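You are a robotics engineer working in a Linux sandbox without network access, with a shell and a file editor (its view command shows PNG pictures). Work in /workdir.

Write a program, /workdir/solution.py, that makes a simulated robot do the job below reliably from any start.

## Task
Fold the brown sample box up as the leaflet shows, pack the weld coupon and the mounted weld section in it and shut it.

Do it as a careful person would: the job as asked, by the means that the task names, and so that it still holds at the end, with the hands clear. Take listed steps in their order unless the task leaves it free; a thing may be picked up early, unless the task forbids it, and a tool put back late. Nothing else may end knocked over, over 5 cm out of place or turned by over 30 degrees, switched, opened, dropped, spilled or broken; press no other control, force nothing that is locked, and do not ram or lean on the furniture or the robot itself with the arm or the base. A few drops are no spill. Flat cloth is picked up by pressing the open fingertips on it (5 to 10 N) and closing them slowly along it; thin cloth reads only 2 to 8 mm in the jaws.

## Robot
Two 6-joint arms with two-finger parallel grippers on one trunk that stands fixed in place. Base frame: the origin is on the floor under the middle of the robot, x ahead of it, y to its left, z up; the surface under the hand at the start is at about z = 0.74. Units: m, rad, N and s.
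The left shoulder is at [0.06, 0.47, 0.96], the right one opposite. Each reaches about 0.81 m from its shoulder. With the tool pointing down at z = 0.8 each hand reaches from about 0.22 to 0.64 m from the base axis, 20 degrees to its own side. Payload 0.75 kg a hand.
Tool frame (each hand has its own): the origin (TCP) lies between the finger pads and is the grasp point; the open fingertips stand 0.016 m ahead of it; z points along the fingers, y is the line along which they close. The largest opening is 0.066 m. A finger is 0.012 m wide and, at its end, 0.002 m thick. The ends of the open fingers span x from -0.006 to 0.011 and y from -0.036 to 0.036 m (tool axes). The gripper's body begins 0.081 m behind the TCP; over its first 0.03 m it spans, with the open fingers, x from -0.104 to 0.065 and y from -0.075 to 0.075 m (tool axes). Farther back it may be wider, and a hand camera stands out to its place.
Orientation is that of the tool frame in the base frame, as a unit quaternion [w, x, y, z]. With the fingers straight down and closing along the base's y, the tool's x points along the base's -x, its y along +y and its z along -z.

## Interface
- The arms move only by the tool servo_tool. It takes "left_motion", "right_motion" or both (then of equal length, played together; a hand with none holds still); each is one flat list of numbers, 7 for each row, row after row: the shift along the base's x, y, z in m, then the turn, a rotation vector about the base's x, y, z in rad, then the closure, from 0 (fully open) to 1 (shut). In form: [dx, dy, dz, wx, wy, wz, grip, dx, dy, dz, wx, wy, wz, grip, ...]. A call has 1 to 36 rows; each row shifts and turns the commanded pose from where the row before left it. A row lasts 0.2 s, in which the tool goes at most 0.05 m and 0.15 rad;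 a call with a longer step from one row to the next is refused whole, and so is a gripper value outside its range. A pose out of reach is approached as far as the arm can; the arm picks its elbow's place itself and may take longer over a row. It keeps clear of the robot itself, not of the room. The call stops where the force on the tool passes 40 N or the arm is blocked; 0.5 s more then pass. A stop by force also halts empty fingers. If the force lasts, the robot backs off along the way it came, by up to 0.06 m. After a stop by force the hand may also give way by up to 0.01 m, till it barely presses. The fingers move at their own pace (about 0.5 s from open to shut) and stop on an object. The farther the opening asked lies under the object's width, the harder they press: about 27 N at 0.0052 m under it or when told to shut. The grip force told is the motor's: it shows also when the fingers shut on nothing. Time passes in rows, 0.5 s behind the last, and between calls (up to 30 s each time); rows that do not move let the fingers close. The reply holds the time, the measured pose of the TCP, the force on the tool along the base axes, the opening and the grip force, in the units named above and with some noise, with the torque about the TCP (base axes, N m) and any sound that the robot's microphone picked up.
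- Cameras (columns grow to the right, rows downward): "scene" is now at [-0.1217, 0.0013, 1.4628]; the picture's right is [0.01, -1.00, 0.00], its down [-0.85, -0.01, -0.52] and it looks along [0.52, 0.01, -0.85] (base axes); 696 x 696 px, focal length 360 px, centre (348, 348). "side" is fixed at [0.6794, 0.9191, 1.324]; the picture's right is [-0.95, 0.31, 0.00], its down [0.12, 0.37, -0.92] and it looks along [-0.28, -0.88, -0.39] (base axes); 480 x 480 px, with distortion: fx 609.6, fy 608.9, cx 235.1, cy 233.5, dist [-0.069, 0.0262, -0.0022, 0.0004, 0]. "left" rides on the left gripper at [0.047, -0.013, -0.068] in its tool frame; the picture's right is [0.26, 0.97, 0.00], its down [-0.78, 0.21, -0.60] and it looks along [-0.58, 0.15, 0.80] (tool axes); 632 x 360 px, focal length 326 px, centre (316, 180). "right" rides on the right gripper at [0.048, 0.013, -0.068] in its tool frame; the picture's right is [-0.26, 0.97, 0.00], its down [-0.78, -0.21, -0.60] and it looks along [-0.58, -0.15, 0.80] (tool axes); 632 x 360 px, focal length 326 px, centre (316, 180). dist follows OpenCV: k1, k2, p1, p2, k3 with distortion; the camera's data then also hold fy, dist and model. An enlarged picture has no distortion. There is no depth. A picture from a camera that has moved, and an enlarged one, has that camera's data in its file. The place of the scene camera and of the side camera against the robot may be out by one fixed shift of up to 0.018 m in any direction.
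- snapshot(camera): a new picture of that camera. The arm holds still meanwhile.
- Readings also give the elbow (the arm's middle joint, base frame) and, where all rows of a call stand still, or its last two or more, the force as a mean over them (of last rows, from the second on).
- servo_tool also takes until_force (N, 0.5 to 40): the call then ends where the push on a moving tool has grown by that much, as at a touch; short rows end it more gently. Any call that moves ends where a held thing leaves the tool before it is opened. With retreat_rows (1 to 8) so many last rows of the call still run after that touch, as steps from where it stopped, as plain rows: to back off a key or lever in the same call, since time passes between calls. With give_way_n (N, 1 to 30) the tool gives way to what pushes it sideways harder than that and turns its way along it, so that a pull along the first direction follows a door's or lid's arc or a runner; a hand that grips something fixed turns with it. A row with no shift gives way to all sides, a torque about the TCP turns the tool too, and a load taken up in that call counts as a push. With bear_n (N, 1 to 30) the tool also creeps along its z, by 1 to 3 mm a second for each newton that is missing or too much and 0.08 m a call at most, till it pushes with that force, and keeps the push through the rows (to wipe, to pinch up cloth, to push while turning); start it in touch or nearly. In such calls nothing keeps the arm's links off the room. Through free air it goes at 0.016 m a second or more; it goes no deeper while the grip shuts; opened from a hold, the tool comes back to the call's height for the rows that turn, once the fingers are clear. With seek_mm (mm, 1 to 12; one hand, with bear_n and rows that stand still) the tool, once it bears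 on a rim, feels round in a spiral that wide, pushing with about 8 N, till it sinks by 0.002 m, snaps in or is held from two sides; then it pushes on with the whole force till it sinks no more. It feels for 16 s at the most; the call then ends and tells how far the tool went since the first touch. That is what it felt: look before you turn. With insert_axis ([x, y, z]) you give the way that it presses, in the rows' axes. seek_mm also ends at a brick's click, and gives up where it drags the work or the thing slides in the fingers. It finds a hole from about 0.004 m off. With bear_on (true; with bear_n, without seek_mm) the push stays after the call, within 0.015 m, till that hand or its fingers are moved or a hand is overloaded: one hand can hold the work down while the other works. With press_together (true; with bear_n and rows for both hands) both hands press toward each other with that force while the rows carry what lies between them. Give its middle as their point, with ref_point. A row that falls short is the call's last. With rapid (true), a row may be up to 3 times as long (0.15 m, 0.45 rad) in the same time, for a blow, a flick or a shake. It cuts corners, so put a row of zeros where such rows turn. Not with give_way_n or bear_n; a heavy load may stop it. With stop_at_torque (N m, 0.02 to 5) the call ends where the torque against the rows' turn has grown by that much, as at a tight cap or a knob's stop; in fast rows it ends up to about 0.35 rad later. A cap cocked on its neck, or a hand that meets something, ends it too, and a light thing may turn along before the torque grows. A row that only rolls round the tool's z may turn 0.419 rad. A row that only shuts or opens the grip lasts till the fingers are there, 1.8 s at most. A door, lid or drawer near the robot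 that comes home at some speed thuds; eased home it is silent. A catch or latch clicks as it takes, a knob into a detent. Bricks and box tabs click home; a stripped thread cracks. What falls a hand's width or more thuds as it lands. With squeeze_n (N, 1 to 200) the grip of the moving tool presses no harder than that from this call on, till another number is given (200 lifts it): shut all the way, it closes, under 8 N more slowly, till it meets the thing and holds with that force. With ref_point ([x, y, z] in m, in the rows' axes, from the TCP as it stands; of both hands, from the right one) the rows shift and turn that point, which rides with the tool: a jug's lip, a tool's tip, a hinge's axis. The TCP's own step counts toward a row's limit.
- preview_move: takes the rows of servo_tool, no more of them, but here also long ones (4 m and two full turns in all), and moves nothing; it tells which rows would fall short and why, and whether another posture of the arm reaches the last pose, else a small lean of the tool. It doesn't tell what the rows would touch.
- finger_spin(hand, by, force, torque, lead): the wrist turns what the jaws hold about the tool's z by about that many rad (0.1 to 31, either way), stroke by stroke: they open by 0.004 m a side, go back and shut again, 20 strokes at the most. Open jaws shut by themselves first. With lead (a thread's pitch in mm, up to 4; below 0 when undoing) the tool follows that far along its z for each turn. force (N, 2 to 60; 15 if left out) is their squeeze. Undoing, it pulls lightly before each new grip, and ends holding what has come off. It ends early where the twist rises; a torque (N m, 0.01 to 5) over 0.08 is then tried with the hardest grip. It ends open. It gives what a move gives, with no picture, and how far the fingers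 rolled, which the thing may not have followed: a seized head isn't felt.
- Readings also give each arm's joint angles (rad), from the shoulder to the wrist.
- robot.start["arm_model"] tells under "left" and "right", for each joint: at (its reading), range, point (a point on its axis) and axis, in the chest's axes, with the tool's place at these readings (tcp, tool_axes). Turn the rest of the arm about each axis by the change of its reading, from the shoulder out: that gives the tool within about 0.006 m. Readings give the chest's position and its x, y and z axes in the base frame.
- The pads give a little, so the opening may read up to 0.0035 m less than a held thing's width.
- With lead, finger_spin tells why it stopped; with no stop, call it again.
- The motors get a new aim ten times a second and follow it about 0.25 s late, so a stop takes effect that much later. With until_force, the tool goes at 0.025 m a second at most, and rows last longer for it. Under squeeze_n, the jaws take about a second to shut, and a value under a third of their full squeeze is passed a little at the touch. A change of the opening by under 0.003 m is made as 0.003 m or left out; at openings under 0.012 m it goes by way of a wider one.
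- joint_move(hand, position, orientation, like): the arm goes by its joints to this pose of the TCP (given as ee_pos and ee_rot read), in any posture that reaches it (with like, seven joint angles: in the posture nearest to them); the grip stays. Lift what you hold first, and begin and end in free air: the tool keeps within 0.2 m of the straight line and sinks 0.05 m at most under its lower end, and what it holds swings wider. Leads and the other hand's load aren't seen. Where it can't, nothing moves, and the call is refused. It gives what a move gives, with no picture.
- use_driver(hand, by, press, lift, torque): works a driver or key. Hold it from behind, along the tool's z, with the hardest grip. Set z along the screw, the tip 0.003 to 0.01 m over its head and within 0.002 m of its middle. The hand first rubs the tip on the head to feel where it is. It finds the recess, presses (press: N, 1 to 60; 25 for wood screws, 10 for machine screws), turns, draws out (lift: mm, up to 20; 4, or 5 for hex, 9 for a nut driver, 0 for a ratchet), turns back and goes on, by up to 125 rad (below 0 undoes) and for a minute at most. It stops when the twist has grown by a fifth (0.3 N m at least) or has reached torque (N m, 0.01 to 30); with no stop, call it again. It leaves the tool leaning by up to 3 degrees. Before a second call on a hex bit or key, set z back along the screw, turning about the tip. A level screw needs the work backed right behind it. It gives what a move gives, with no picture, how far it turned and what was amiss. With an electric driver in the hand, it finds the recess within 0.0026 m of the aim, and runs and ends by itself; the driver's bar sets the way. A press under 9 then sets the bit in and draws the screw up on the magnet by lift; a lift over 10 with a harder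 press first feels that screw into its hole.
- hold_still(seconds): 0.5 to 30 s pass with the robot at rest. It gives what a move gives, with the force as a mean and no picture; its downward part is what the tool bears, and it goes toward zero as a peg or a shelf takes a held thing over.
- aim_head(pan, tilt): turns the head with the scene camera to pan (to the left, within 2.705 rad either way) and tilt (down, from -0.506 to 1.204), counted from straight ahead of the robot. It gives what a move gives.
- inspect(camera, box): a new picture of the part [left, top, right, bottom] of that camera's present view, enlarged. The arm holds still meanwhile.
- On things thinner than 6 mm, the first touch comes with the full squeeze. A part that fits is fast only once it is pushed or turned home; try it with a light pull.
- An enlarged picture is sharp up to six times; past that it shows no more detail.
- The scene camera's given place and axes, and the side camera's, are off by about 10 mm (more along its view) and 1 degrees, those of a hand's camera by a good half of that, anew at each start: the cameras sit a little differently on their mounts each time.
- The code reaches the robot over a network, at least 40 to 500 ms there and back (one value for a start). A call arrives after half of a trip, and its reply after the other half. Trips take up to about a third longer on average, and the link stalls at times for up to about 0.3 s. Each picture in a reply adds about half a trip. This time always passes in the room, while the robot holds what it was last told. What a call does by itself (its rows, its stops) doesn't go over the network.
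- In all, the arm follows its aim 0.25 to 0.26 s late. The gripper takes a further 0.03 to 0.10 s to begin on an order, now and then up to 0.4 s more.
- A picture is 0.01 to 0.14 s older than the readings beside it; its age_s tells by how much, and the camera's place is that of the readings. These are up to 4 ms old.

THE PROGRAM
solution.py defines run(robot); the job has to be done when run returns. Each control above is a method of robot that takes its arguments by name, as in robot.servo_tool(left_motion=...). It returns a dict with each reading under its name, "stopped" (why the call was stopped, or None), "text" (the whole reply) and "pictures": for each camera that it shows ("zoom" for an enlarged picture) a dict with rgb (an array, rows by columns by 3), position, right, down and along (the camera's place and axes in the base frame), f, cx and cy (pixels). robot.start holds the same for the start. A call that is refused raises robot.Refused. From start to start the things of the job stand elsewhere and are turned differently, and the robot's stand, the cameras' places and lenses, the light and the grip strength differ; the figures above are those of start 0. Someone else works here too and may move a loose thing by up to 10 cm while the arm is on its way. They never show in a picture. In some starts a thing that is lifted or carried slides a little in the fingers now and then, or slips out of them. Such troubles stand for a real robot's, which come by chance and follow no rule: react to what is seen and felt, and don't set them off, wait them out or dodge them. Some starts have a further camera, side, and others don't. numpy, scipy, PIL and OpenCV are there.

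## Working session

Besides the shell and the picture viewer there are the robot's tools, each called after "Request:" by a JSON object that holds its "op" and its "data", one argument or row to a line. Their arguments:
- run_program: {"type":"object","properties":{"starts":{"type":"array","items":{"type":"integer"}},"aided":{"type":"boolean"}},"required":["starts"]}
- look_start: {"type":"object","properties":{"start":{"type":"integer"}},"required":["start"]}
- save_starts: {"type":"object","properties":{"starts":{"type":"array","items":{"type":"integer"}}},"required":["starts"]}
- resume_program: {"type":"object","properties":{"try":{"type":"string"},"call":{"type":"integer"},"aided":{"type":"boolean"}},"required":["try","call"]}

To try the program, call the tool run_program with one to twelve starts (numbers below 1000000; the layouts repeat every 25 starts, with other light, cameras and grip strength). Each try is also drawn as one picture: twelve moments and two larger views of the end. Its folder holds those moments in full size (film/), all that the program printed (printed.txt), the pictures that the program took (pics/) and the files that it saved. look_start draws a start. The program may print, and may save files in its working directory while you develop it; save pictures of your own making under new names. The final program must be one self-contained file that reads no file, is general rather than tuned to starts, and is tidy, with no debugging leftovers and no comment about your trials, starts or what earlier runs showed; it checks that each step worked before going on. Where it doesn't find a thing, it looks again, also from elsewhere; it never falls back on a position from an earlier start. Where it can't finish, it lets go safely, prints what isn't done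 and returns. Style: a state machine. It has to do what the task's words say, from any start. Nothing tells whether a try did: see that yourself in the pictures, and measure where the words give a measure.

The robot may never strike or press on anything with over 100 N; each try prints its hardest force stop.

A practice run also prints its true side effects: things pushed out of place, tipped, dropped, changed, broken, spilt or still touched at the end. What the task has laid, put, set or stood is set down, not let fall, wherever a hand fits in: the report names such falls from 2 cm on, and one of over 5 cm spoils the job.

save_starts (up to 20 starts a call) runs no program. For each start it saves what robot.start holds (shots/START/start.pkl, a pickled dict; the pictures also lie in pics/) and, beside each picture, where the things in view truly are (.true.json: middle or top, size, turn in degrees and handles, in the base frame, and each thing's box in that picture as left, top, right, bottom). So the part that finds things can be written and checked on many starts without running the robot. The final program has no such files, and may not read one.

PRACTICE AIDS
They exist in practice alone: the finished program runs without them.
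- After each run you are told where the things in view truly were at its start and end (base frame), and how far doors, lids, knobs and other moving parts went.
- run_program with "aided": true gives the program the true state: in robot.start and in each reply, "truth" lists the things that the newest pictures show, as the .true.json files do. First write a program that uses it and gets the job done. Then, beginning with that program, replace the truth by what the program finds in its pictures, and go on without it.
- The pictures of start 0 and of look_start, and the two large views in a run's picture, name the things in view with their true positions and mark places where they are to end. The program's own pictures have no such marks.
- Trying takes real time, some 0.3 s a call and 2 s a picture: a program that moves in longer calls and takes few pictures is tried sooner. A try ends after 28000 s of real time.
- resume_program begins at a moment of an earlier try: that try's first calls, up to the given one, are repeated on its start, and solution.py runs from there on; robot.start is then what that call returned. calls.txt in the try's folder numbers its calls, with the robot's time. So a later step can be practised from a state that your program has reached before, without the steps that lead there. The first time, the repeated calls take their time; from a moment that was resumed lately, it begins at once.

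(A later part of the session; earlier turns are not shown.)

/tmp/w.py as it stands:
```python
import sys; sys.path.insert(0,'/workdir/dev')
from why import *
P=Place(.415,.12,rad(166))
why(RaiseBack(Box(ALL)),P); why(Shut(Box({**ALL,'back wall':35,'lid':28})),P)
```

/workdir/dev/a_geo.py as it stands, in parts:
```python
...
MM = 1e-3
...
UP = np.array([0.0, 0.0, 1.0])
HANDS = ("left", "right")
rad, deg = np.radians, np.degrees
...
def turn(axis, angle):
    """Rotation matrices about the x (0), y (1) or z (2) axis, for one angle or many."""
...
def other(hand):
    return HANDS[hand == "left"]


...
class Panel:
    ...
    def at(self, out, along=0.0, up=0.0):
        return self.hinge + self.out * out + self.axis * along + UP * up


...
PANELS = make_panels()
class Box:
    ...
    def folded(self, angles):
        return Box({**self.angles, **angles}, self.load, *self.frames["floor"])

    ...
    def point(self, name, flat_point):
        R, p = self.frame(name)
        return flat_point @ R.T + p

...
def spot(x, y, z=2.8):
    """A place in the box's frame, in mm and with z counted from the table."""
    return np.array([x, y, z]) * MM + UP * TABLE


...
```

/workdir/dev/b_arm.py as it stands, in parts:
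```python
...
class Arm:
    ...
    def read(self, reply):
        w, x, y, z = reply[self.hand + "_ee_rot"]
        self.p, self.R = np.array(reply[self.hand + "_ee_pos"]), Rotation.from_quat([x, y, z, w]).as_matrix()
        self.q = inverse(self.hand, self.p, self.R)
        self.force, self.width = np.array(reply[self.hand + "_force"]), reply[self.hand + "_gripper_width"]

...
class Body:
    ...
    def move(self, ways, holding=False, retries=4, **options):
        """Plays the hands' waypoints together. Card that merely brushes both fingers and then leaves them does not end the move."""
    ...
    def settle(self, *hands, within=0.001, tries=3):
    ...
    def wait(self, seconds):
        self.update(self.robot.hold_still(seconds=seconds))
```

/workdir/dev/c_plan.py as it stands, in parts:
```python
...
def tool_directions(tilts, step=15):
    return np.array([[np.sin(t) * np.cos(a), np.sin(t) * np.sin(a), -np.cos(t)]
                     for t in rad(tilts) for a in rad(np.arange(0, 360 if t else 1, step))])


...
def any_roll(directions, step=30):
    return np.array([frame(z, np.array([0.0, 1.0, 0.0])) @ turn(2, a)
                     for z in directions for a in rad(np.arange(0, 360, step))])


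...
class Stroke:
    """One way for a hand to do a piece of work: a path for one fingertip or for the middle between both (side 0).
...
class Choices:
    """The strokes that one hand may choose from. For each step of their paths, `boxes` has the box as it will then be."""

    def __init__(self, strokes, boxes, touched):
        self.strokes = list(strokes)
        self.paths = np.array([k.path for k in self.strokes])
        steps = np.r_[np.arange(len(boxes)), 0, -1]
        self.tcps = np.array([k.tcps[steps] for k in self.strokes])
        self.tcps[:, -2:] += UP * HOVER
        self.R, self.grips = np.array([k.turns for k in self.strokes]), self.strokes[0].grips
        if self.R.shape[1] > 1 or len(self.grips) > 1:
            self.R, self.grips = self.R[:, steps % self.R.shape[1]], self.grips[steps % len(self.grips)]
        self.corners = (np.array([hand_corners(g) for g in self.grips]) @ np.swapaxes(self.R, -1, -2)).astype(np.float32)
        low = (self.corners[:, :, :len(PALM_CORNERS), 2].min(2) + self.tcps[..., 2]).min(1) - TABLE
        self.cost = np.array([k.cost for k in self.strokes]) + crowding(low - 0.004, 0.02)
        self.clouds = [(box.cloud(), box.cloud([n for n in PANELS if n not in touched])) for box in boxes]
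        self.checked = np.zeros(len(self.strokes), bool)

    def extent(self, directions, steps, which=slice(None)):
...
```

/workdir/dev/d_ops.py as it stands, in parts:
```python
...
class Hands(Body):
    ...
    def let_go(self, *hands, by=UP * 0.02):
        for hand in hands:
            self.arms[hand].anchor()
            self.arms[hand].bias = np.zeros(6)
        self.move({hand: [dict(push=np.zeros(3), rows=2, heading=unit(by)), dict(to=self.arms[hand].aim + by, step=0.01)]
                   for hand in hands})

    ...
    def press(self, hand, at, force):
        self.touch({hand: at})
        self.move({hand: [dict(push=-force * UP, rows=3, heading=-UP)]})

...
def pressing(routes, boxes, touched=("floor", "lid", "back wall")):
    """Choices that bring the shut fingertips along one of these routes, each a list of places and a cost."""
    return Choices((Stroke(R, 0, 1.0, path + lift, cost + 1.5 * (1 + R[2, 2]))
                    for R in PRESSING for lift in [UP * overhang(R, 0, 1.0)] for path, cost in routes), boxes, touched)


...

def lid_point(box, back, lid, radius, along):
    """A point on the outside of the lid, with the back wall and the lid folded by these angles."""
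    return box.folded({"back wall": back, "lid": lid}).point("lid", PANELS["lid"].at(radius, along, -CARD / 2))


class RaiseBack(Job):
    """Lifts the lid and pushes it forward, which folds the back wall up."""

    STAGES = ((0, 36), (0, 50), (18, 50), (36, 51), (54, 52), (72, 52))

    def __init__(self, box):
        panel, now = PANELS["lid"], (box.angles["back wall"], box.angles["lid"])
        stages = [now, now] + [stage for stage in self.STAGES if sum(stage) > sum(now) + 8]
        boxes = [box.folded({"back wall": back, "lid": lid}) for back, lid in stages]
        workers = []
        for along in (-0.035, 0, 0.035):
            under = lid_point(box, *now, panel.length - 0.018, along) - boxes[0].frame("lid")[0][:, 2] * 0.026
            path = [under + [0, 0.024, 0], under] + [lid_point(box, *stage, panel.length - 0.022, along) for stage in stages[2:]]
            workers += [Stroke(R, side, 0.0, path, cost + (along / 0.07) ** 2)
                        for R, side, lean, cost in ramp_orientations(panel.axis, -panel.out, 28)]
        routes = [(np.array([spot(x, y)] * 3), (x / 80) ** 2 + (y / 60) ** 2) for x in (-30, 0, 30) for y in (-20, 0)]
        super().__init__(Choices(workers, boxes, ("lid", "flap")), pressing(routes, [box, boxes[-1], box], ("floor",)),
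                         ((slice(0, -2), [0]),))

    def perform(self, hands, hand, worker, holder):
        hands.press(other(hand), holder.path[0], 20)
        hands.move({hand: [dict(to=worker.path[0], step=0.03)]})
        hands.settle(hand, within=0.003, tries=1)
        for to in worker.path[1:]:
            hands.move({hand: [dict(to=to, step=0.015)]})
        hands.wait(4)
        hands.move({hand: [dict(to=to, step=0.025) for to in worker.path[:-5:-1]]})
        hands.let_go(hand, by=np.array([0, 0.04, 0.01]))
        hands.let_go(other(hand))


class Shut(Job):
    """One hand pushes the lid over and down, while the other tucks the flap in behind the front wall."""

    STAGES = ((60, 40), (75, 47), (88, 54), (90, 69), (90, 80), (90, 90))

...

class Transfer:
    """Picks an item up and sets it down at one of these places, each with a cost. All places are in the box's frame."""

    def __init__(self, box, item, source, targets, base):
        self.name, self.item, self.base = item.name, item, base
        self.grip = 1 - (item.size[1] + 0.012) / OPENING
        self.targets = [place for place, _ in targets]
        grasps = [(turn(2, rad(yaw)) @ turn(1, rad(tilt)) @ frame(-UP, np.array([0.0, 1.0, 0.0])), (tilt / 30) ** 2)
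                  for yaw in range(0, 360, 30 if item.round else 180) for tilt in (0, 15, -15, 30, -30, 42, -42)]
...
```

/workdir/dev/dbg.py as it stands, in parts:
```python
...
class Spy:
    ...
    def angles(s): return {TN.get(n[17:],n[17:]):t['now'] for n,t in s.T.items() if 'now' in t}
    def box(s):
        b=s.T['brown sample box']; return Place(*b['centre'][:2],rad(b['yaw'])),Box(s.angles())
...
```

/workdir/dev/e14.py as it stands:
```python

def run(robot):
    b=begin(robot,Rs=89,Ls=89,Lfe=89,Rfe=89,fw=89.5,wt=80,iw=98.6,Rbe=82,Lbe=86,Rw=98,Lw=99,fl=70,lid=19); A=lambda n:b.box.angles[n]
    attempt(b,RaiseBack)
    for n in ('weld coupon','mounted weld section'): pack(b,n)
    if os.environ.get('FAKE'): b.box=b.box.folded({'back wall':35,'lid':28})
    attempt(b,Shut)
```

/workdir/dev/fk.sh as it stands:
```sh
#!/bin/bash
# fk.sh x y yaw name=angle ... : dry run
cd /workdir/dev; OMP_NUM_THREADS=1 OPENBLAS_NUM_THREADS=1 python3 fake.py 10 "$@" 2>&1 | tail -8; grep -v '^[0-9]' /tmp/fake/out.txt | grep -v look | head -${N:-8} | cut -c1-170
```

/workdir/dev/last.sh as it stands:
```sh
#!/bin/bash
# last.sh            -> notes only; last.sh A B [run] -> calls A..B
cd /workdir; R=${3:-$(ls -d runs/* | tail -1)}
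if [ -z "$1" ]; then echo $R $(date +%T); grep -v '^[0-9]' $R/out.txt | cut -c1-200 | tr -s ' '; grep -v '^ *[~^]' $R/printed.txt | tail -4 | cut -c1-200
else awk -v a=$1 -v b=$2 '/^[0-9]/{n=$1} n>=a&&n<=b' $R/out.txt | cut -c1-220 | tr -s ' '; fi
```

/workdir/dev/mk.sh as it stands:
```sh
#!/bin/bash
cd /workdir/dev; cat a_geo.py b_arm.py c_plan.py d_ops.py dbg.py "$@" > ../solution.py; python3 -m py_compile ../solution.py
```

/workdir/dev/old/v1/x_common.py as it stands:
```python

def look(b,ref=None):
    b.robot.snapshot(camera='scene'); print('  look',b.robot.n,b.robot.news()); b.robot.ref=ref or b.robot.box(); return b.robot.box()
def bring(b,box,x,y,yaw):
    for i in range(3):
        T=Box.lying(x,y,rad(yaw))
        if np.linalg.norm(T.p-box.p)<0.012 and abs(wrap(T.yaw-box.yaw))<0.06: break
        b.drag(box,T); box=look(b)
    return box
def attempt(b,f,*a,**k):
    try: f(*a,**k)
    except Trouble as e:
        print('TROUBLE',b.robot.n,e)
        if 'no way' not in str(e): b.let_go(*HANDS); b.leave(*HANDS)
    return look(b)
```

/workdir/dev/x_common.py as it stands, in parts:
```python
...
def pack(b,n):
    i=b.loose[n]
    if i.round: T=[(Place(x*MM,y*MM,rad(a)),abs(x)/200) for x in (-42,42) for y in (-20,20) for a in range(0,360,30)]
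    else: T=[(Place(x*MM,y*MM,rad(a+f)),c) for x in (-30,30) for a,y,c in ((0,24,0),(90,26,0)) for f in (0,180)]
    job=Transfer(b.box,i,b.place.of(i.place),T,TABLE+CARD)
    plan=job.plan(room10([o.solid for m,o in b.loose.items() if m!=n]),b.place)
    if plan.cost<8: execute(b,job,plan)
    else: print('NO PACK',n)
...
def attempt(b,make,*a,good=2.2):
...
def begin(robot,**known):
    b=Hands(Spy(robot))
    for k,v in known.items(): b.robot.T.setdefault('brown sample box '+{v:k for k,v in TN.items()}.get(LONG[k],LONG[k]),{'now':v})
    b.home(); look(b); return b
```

```bash
cd /workdir; ./dev/last.sh; ./dev/last.sh 0 200 | grep -v "touch\|travel\|home" | cut -c1-190
```

```text
runs/036_start10 02:50:40
 look 2 fl=70.1 wt=80.4 fw=89.5 iw=98.6 Rs=88.7 Rw=98.0 lid=19.2 Lw=99.1 Ls=89 Lfe=89 Rfe=89 Rbe=82 Lbe=86 box=(415,120,166.0,0)
 do 2 RaiseBack 1.4 r dir-90 tilt42 q[37 25 127 104 26 -47] | l dir90 tilt30 q[-31 45 86 -41 47 -79] |
 look 26 fl=73.0 lid=38.8 Ls=90.3 box=(414,121,166.0,0)
 do 26 Transfer weld coupon 0.0 l dir0 tilt0 q[-27 34 103 0 43 -70] |
 look 46 box=(415,120,166.0,0)
 do 46 Transfer mounted weld section 0.2 l dir0 tilt0 q[-18 54 61 0 65 -69] |
 look 64 
 here inf best 0.9 (420,80,175) 4s
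 do 64 Carry 0.0 l dir180 tilt1 q[-56 33 97 1 49 48] |
 look 73 box=(417,81,175.0,0)
 do 73 Shut 0.3 r dir-90 tilt42 q[26 18 128 77 36 55] | l dir60 tilt55 q[-16 45 83 -52 81 26] |
 look 92 fl=58.7 lid=76.5 Lw=104.9 Rbe=96.7 Lbe=150.0 bw=11.5 box=(453,168,149.0,0)
 look 2 fl=70.1 wt=80.4 fw=89.5 iw=98.6 Rs=88.7 Rw=98.0 lid=19.2 Lw=99.1 Ls=89 Lfe=89 Rfe=89 Rbe=82 Lbe=86 box=(415,120,166.0,0)
 do 2 RaiseBack 1.4 r dir-90 tilt42 q[37 25 127 104 26 -47] | l dir90 tilt30 q[-31 45 86 -41 47 -79] |
5 settle l[-30 0 13] e[0 0 -1] F[5 -1 1] 
9 press l[-32 1 4] e[-2 1 0] F[0 0 26] 
10 perform r[-3 291 23] e[-3 1 4] F[0 0 2] 
11 settle r[3 291 19] e[3 1 -1] F[1 1 1] 
12 perform r[2 266 19] e[2 -1 0] F[2 3 2] 
13 perform r[0 237 77] e[0 0 0] F[-1 -2 -3] lid=33.6 bw=2.6 
14 perform r[0 215 99] e[0 0 -1] F[0 1 -4] lid=42.3 bw=5.6 
15 perform r[0 180 135] e[0 2 -2] F[3 6 -1] lid=54.9 bw=13.0 
16 perform r[0 131 159] e[0 2 -2] F[3 6 0] lid=76.1 bw=14.0 
17 perform r[-1 77 167] e[-1 1 0] F[3 7 1] lid=92.2 Rbe=84.0 Lbe=87.8 bw=10.1 
18 perform r[0 25 156] e[0 0 0] F[3 9 0] fl=73.0 lid=39.0 Rbe=82.2 Lbe=86.2 bw=0.8 
19 perform 
20 perform r[2 178 136] e[2 1 -1] F[-3 -4 -2] 
21 let_go r[1 218 149] e[-1 0 3] F[-3 -5 -1] 
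22 let_go l[-30 2 24] e[3 1 0] F[-6 2 -4] box=(414,121,166.0,0) 
23 leave r[1 218 149] e[-1 0 3] F[-3 -4 -2] | l[-30 1 119] e[2 0 -1] F[0 0 -3] 
 look 26 fl=73.0 lid=38.8 Ls=90.3 box=(414,121,166.0,0)
 do 26 Transfer weld coupon 0.0 l dir0 tilt0 q[-27 34 103 0 43 -70] |
28 perform l[22 -160 4] e[3 -1 -1] F[-2 0 2] 
29 settle l[23 -160 3] e[4 -1 -3] F[1 0 1] 
30 settle l[20 -159 5] e[1 0 -1] F[3 -1 2] 
31 perform l[19 -159 2] e[0 0 0] F[3 -1 2] 
32 perform l[19 -159 2] e[0 0 0] F[2 -1 3] w41 
33 perform l[16 -158 101] e[-3 1 0] F[0 0 -5] w41 
36 settle l[-32 29 104] e[-2 3 -1] F[-3 2 0] w41 
38 settle l[-27 25 9] e[3 -1 -4] F[7 -4 0] w41 
42 perform l[-31 27 5] e[-1 1 0] F[3 -2 1] w55 
43 let_go l[-32 26 26] e[-1 -1 0] F[-5 3 -4] w55 
44 leave l[-30 25 119] e[1 -2 -1] F[-1 0 -3] w55 
 look 46 box=(415,120,166.0,0)
 do 46 Transfer mounted weld section 0.2 l dir0 tilt0 q[-18 54 61 0 65 -69] |
48 perform l[-117 -211 4] e[2 0 -1] F[-1 -1 2] 
49 settle l[-117 -211 3] e[2 0 -3] F[2 0 2] 
50 settle l[-117 -211 3] e[1 0 -3] F[0 0 1] 
51 perform l[-119 -211 2] e[0 0 1] F[1 1 1] 
52 perform l[-117 -211 1] e[1 0 -1] F[1 1 2] w38 
53 perform l[-120 -211 102] e[-1 0 1] F[-1 -1 -4] w38 
55 settle l[42 19 106] e[0 -1 1] F[-7 5 -2] w38 
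60 perform l[42 19 4] e[0 -1 0] F[3 -2 2] w52 
61 let_go l[45 17 22] e[3 -1 -2] F[1 0 -2] w52 
62 leave l[44 18 117] e[2 -1 -3] F[0 0 -4] w52 
 look 64 
 here inf best 0.9 (420,80,175) 4s
 do 64 Carry 0.0 l dir180 tilt1 q[-56 33 97 1 49 48] |
66 perform l[94 39 27] e[2 -1 -2] F[0 1 2] w39 
67 settle l[95 39 27] e[3 -1 -3] F[3 -3 1] w39 
68 perform l[95 38 27] e[3 -2 -3] F[3 -2 1] box=(411,121,166.0,0) 
69 perform l[71 90 30] e[1 -2 -1] F[4 -4 0] box=(417,81,175.0,1) 
70 perform l[71 90 30] e[1 -2 -1] F[-3 2 0] w40 box=(417,81,175.0,0) 
71 leave l[69 91 121] e[-1 0 1] F[0 0 -2] w40 
 look 73 box=(417,81,175.0,0)
 do 73 Shut 0.3 r dir-90 tilt42 q[26 18 128 77 36 55] | l dir60 tilt55 q[-16 45 83 -52 81 26] |
75 perform r[36 268 79] e[1 0 0] F[-1 0 2] | l[0 -107 77] e[0 1 0] F[2 -1 2] 
76 perform r[35 86 166] e[0 1 0] F[3 5 -1] lid=82.5 bw=9.5 box=(428,115,167.0,0) 
77 perform r[31 29 163] e[-4 0 8] F[4 6 5] lid=94.1 Rbe=95.9 Lbe=94.1 bw=11.0 box=(434,136,165.0,0) 
78 perform r[30 -13 131] e[-5 1 4] F[4 9 2] Rw=107.1 lid=110.3 Lw=113.3 Rbe=132.0 Lbe=123.9 bw=5.9 box=(442,160,164.0,0) 
79 perform r[30 -33 100] e[-5 2 5] F[3 7 3] Rw=110.5 lid=123.9 Lw=128.1 Rbe=153.7 Lbe=135.3 bw=7.2 
80 settle r[32 -34 97] e[-3 0 1] F[1 6 4] Rbe=155.2 Lbe=137.5 box=(441,160,164.0,0) 
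81 settle r[35 -37 97] e[0 -2 2] F[-2 0 3] Lw=126.7 box=(440,162,163.0,0) 
82 perform l[-4 -72 75] e[-4 -5 -2] F[5 -7 0] fl=79.7 Rw=109.4 lid=126.2 Lw=124.4 Rbe=154.0 Lbe=138.5 bw=2.3 box=(446,160,155.0,0) 
83 settle l[-3 -68 70] e[-3 -1 -7] F[-5 -3 -4] fl=88.8 box=(446,159,153.0,0) 
84 perform r[35 -48 93] e[0 -6 20] F[4 10 19] | l[-7 -79 64] e[-7 -5 1] F[-6 -4 -2] fl=83.5 lid=127.8 Lw=123.0 Rbe=156.9 Lbe=145.6 bw=5.5 box=(446,160,152.0,0) 
85 let_go l[-7 -109 68] e[1 0 -2] F[-7 3 -4] fl=65.0 Rw=111.5 Lw=117.7 Rbe=160.2 Lbe=157.8 bw=13.8 box=(445,160,152.0,0) 
86 perform r[35 -51 69] e[0 -7 18] F[5 10 29] fl=47.4 Rw=113.4 Lw=116.2 Rbe=163.8 Lbe=164.8 bw=20.6 
87 perform fl=42.3 Rw=121.3 lid=129.8 Lw=121.3 Rbe=160.8 Lbe=163.3 box=(445,159,152.0,0) 
88 let_go r[37 -52 87] e[1 -1 -1] F[-1 -1 -3] fl=58.6 Rw=110.5 lid=121.7 Lw=111.5 Rbe=155.1 Lbe=155.8 bw=12.3 box=(452,167,149.0,0) 
89 perform lid=120.8 
90 leave r[37 -51 121] e[1 0 1] F[0 0 -3] | l[-5 -110 117] e[2 -1 -3] F[0 1 -2] Rw=108.4 lid=111.2 Lw=104.9 Rbe=141.7 Lbe=150.0 box=(452,168,148.0,0) 
 look 92 fl=58.7 lid=76.5 Lw=104.9 Rbe=96.7 Lbe=150.0 bw=11.5 box=(453,168,149.0,0)
```

```bash
cd /workdir/dev; python3 - <<'E'
s=open('d_ops.py').read()
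a=s.index("def lid_point"); b=s.index("class Transfer")
s=s[:a]+'''def lid_point(box, back, lid, radius, along):
    """A point on the outside of the lid, or with a radius below 0 of the back wall, with the two folded by these angles."""
    name, out = ("lid", radius) if radius >= 0 else ("back wall", PANELS["back wall"].length + radius)
    return box.folded({"back wall": back, "lid": lid}).point(name, PANELS[name].at(out, along, -0.004))


FROM_BEHIND = [R for R in any_roll(tool_directions((42, 50, 57), 15)) if R[1, 2] < -0.6]


class RaiseBack(Job):
    """Stands the lid up, slides down behind it and lifts it by its foot, which folds the back wall up."""

    STAGES = ((3, 45, 0.135, 1), (7, 60, 0.135, 1), (8, 76, 0.13, 1), (8, 76, 0.07, 2), (8, 76, 0.022, 7),
              (22, 70, 0.02, 7), (38, 62, 0.018, 6), (54, 54, 0.014, 5), (70, 45, 0.01, 5))

    def __init__(self, box):
        panel, now = PANELS["lid"], (box.angles["back wall"], box.angles["lid"])
        self.stages = [stage for stage in self.STAGES if sum(stage[:2]) > sum(now) + 8]
        boxes = [box, box] + [box.folded({"back wall": back, "lid": lid}) for back, lid, *_ in self.stages]
        workers = []
        for along in (-0.035, 0, 0.035):
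            under = lid_point(box, *now, panel.length - 0.008, along) - UP * 0.025
            path = [under + [0, 0.03, 0], under] + [lid_point(box, *stage[:3], along) for stage in self.stages]
            path.append(path[-1] + [0, 0.11, 0.05])
            workers += [Stroke(R, 0, 1.0, path, (along / 0.07) ** 2 + 8 * (0.84 + R[1, 2])) for R in FROM_BEHIND]
        routes = [(np.array([spot(x, y)] * 3), (x / 80) ** 2 + (y / 60) ** 2) for x in (-30, 0, 30) for y in (-20, 0)]
        super().__init__(Choices(workers, boxes + [boxes[-1].folded({"back wall": 35, "lid": 35})], ("lid", "flap", "back wall"), True),
                         pressing(routes, [box, boxes[-1], box], ("floor",)), ((slice(0, -2), [0]),))

    def perform(self, hands, hand, worker, holder):
        hands.press(other(hand), holder.path[0], 24)
        hands.move({hand: [dict(to=worker.path[0], step=0.03)]})
        hands.settle(hand, within=0.003, tries=1)
        hands.move({hand: [dict(to=worker.path[1], step=0.015)]})
        for to, (back, lid, _, force) in zip(worker.path[2:], self.stages):
            hands.move({hand: [dict(to=to, step=0.012, rows=3, push=force * turn(0, rad(back + lid)) @ UP)]})
        hands.wait(4)
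        hands.let_go(hand, by=worker.path[-1] - worker.path[-2])
        hands.let_go(other(hand))


class Shut(Job):
    """One hand pushes the back wall up and strokes the lid down; the other keeps the box from sliding, then tucks the flap in."""

    STAGES = ((60, 36, -0.012, 3), (78, 36, -0.012, 5), (90, 36, -0.01, 6), (90, 42, 0.012, 4), (90, 52, 0.04, 3),
              (90, 62, 0.075, 2.5), (90, 69, 0.105, 2), (90, 80, 0.115, 4), (90, 90, 0.12, 15))

    def __init__(self, box):
        flap, now = PANELS["flap"], (box.angles["back wall"], box.angles["lid"])
        boxes = [box] + [box.folded({"back wall": back, "lid": lid, "flap": 90 if lid > 70 else box.angles["flap"]})
                         for back, lid, *_ in self.STAGES]
        workers, tuckers = [], []
        for along in (-0.03, 0, 0.03):
            path = [lid_point(box, *stage[:3], along) for stage in self.STAGES]
            path = [lid_point(box, *now, 0.02, along) + [0, 0.06, 0]] + path
            workers += [Stroke(R, 0, 1.0, path, (along / 0.05) ** 2 + 4 * (0.84 + R[1, 2])) for R in FROM_BEHIND]
            pushed = boxes[-3].folded({"flap": 106}).point("flap", flap.at(0.028, along, -0.0035))
            stop, away = spot(along / MM, -87, 38), pushed - [0, 0.04, 0]
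            path = [stop - [0, 0.012, 0], stop, away, pushed, pushed - [0, 0.006, 0.013], away]
            tuckers += [Stroke(R, 0, 1.0, path, (along / 0.05) ** 2 + 4 * (0.8 - R[1, 2]) ** 2)
                        for R in any_roll(tool_directions((45, 55), 15)) if R[1, 2] > 0.6]
        super().__init__(Choices(workers, boxes, ("lid", "flap", "back wall"), True),
                         Choices(tuckers, [box, *(boxes[k] for k in (-3, -3, -3, -2, -1))], ("flap", "lid", "front wall", "wall top")),
                         (([7, 8, 9], slice(0, 6)),))

    def perform(self, hands, hand, worker, holder):
        helper = other(hand)
        way = [dict(to=to, step=0.01, rows=3, push=force * turn(0, rad(back + lid * (radius >= 0))) @ UP)
               for to, (back, lid, radius, force) in zip(worker.path[1:], self.STAGES)]
        hands.move({hand: [dict(to=worker.path[0], step=0.03)], helper: [dict(to=holder.path[0], step=0.03)]})
        hands.settle(*HANDS, within=0.002, tries=1)
        for w in way[:-2]:
            hands.move({hand: [w], helper: [dict(to=holder.path[1], push=np.array([0, max(0, -w["push"][1] - 1), 0]), rows=3)]})
        hands.move({helper: [dict(to=holder.path[0], push=np.zeros(3), rows=2), dict(to=holder.path[2], step=0.015)]})
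        hands.settle(*HANDS, within=0.002, tries=1)
        hands.move({helper: [dict(to=holder.path[3], step=0.008, push=np.array([0, 3.0, 0]))]})
        hands.move({hand: [dict(way[-2], rows=5)], helper: [dict(to=holder.path[4], rows=5)]})
        hands.let_go(helper, by=np.array([0, -0.03, 0.005]))
        hands.move({hand: [dict(way[-1], rows=5)]})
        hands.wait(5)
        hands.let_go(hand)
        hands.wait(5)


'''+s[b:]
open('d_ops.py','w').write(s)
s=open('c_plan.py').read()
s=s.replace("def __init__(self, strokes, boxes, touched):","def __init__(self, strokes, boxes, touched, brushing=False):")
s=s.replace('''        self.checked = np.zeros(len(self.strokes), bool)
''','''        if brushing:
            self.clouds[1:-1] = [(rest, rest) for _, rest in self.clouds[1:-1]]
        self.checked = np.zeros(len(self.strokes), bool)
''')
open('c_plan.py','w').write(s)
open('e14.py','w').write('''
def run(robot):
    b=begin(robot,Rs=89,Ls=89,Lfe=89,Rfe=89,fw=89.5,wt=80,iw=98.6,Rbe=82,Lbe=86,Rw=98,Lw=99,fl=70,lid=19); A=lambda n:b.box.angles[n]
    attempt(b,RaiseBack,good=3)
    if A('back wall')<20 and not os.environ.get('FAKE'): return
    for n in ('weld coupon','mounted weld section'): pack(b,n)
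    if os.environ.get('FAKE'): b.box=b.box.folded({'back wall':35,'lid':35})
    attempt(b,Shut,good=3)
''')
E
./mk.sh x_common.py e14.py; OMP_NUM_THREADS=1 python3 /tmp/w.py;  N=14 ./fk.sh 0.415 0.12 166 box_lid=19 right_back_ear=82 left_back_ear=86  right_side=89 left_side=89 right_front_ear=89 left_front_ear=89 front_wall=89 wall_top=80 inner_wall=99 lid_wing=98 lid_flap=70
```

```text
standing 0.0
workers 468 own 375 box 341 0.6 left 0 inf right 175 0.8
holders 2664 own 2664 box 171 0.2 left 150 0.2 right 0 inf
together 52309 0.7538668267256843
plan 0.9237408385854206
standing 0.0
workers 468 own 435 box 242 0.4 left 0 inf right 47 0.8
holders 360 own 360 box 360 0.0 left 317 0.0 right 0 inf
together 67092 0.6447940760856694
plan 1.0470901247864135
  do 3 RaiseBack  0.9 r dir-90 tilt50 q[30 31 134 122 41 -73] | l dir90 tilt15 q[-36 40 91 -20 44 -98] |
  do 29 Transfer weld coupon 0.0 l dir0 tilt0 q[-27 34 103 0 43 -70] |
  do 49 Transfer mounted weld section 0.2 l dir0 tilt0 q[-18 54 61 0 65 -69] |
  do 68 Shut  1.3 r dir-90 tilt50 q[42 32 118 118 29 36] | l dir75 tilt45 q[-15 44 89 -47 69 20] |
```

```bash
cd /workdir; ls; ls dev; wc -l dev/*.py solution.py; cat dev/e14.py; cat dev/x_common.py
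```

```text
__pycache__
dev
pics
runs
shots
solution.py
start0
a_geo.py
b_arm.py
base.py
c_plan.py
d_ops.py
dbg.py
e13.py
e14.py
fake.py
fk.sh
kin.py
last.sh
mk.sh
mont.py
old
scan.py
tools.py
top.py
why.py
x_common.py
   304 dev/a_geo.py
   164 dev/b_arm.py
   116 dev/base.py
   204 dev/c_plan.py
   517 dev/d_ops.py
    67 dev/dbg.py
    17 dev/e13.py
     8 dev/e14.py
    31 dev/fake.py
    47 dev/kin.py
    12 dev/mont.py
    31 dev/scan.py
    14 dev/tools.py
    12 dev/top.py
    22 dev/why.py
    47 dev/x_common.py
  1311 solution.py
  2924 total

def run(robot):
    b=begin(robot,Rs=89,Ls=89,Lfe=89,Rfe=89,fw=89.5,wt=80,iw=98.6,Rbe=82,Lbe=86,Rw=98,Lw=99,fl=70,lid=19); A=lambda n:b.box.angles[n]
    attempt(b,RaiseBack,good=3)
    if A('back wall')<20 and not os.environ.get('FAKE'): return
    for n in ('weld coupon','mounted weld section'): pack(b,n)
    if os.environ.get('FAKE'): b.box=b.box.folded({'back wall':35,'lid':35})
    attempt(b,Shut,good=3)

LONG={v:k for k,v in SHORT.items()}
def look(b):
    b.robot.snapshot(camera='scene'); print('  look',b.robot.n,b.robot.news())
    b.items=b.robot.items(); b.place,b.box=b.robot.box()
    inside={n for n,i in b.items.items() if abs(b.place.local(i.place.p)).max()<0.08}
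    b.box.load=[b.place.local(b.items[n].solid.points) for n in inside]
    b.loose={n:i for n,i in b.items.items() if n not in inside}; b.room=room10([i.solid for i in b.loose.values()])
def pack(b,n):
    i=b.loose[n]
    if i.round: T=[(Place(x*MM,y*MM,rad(a)),abs(x)/200) for x in (-42,42) for y in (-20,20) for a in range(0,360,30)]
    else: T=[(Place(x*MM,y*MM,rad(a+f)),c) for x in (-30,30) for a,y,c in ((0,24,0),(90,26,0)) for f in (0,180)]
    job=Transfer(b.box,i,b.place.of(i.place),T,TABLE+CARD)
    plan=job.plan(room10([o.solid for m,o in b.loose.items() if m!=n]),b.place)
    if plan.cost<8: execute(b,job,plan)
    else: print('NO PACK',n)
def execute(b,job,plan,*a):
    print('  do',b.robot.n,type(job).__name__,getattr(job,'name',''),f'{plan.cost:.1f}',*[desc(h,k,b.place)+' |' for h,k in plan.strokes.items()])
    b.work_at(b.place,b.box)
    try:
        b.hover(plan.strokes)
        job.perform(b,plan.hand,plan.worker,plan.holder,*a)
    except Trouble as e:
        print('TROUBLE',b.robot.n,e); b.let_go(*plan.strokes)
    b.leave(*plan.strokes); look(b)
def drag(b,goal):
    A=b.box.angles; walls=[n for n in ('left side','right side') if 70<A[n]<110]+['front wall']*(A['inner wall']>80)
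    job=Carry(b.box,walls) if walls else Drag(b.box)
    for share in (1,0.5,0.25):
        G=b.place.toward(goal,share); plan=job.plan(b.room,b.place,b.place.toward(G,0.5),G)
        if plan.cost<6: return execute(b,job,plan,G)
    print('NO DRAG'); raise Trouble("no drag")
GRID=[Place(x,y,rad(a)) for x in np.arange(0.30,0.55,0.02) for y in np.arange(-0.2,0.21,0.04) for a in range(105,256,10)]
def attempt(b,make,*a,good=2.2):
    for k in range(4):
        t=time.process_time(); job=make(b.box,*a); plan=job.plan(b.room,b.place)
        if plan.cost>good:
            c,P=job.best_place(b.room,[(P,0.5+2*b.place.apart(P)) for P in GRID])
            print(f'  here {plan.cost:.1f} best {c:.1f}',P and pl(P),f'{time.process_time()-t:.0f}s')
            if P and c<plan.cost-0.3*k and k<3: drag(b,P); continue
        if plan.cost<8: execute(b,job,plan)
        else: print('NO WAY',make.__name__,a)
        return
def begin(robot,**known):
    b=Hands(Spy(robot))
    for k,v in known.items(): b.robot.T.setdefault('brown sample box '+{v:k for k,v in TN.items()}.get(LONG[k],LONG[k]),{'now':v})
    b.home(); look(b); return b
```

Request:
{"op": "resume_program", "data": {
  "try": "035_start10",
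  "call": 462,
  "aided": true
}}

```text
start 10: the program ran to its end; ended at 1109 s after 27 calls; force stops 0; side effects: none; picture: runs/037_start10/film.png
truly, at the start (base frame, m): brown sample box middle [0.433, -0.084, 0.741], turned 180.0 degrees; weld coupon middle [0.434, 0.28, 0.749], turned 43.0 degrees; brown sample box inside top [0.433, -0.085, 0.743], turned 180.0 degrees; mounted weld section middle [0.581, 0.296, 0.749], turned -99.0 degrees; brown sample box right side middle [0.317, -0.084, 0.741], turned to 0.0 degrees (shut 90.0, open 0.0); brown sample box right back ear middle [0.318, -0.189, 0.741], turned to 0.0 degrees (shut 90.0, open 0.0); brown sample box right front ear middle [0.318, 0.024, 0.741], turned to -0.0 degrees (shut 90.0, open 0.0); brown sample box back wall middle [0.433, -0.19, 0.741], turned to -0.0 degrees (shut 90.0, open 0.0); brown sample box front wall middle [0.433, 0.022, 0.741], turned to -0.0 degrees (shut 90.0, open 0.0); brown sample box wall top middle [0.433, 0.049, 0.741], turned to -0.0 degrees (shut 90.0, open 0.0); brown sample box inner wall middle [0.433, 0.076, 0.741], turned to 0.0 degrees (shut 90.0, open 0.0); brown sample box right lid wing middle [0.328, -0.293, 0.741], turned to 0.0 degrees (shut 90.0, open 0.0); brown sample box left side middle [0.549, -0.084, 0.741], turned to 0.0 degrees (shut 90.0, open 0.0); brown sample box lid middle [0.433, -0.29, 0.741], turned to 0.0 degrees (shut 90.0, open 0.0); brown sample box left back ear middle [0.549, -0.189, 0.741], turned to 0.0 degrees (shut 90.0, open 0.0); brown sample box left front ear middle [0.549, 0.024, 0.741], turned to -0.0 degrees (shut 90.0, open 0.0)
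truly, at the end (base frame, m): brown sample box middle [0.417, 0.121, 0.741], turned 166.0 degrees; weld coupon middle [0.434, 0.28, 0.749], turned 43.0 degrees; brown sample box inside top [0.416, 0.12, 0.743], turned 166.0 degrees; mounted weld section middle [0.581, 0.296, 0.749], turned -99.0 degrees; brown sample box wall top middle [0.436, 0.197, 0.79], turned to 80.4 degrees (shut 90.0, open 0.0); brown sample box front wall middle [0.436, 0.201, 0.766], turned to 89.5 degrees (shut 90.0, open 0.0); brown sample box inner wall middle [0.435, 0.194, 0.767], turned to 98.6 degrees (shut 90.0, open 0.0); brown sample box right side middle [0.327, 0.143, 0.766], turned to 88.7 degrees (shut 90.0, open 0.0); brown sample box lid flap middle [0.377, -0.039, 0.909], turned to 70.3 degrees (shut 90.0, open 0.0); brown sample box right back ear middle [0.335, 0.062, 0.766], turned to 91.1 degrees (shut 90.0, open 0.0)
truly, parts that move: brown sample box right side turns from 90 (shut) to 0 (open) degrees: 0 at the start, 0 to 88.7 on the way, 88.7 at the end; brown sample box right back ear turns from 90 (shut) to 0 (open) degrees: 0 at the start, 0 to 153.8 on the way, 91.1 at the end; brown sample box right front ear turns from 90 (shut) to 0 (open) degrees: -0 at the start, -0 to -0 on the way, -0 at the end; brown sample box back wall turns from 90 (shut) to 0 (open) degrees: -0 at the start, -2 to 31.5 on the way, 13.1 at the end; brown sample box front wall turns from 90 (shut) to 0 (open) degrees: -0 at the start, -0 to 89.5 on the way, 89.5 at the end; brown sample box wall top turns from 90 (shut) to 0 (open) degrees: -0 at the start, -0 to 80.4 on the way, 80.4 at the end; brown sample box inner wall turns from 90 (shut) to 0 (open) degrees: 0 at the start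, 0 to 98.6 on the way, 98.6 at the end; brown sample box right lid wing turns from 90 (shut) to 0 (open) degrees: 0 at the start, 0 to 108.3 on the way, 98.1 at the end
```

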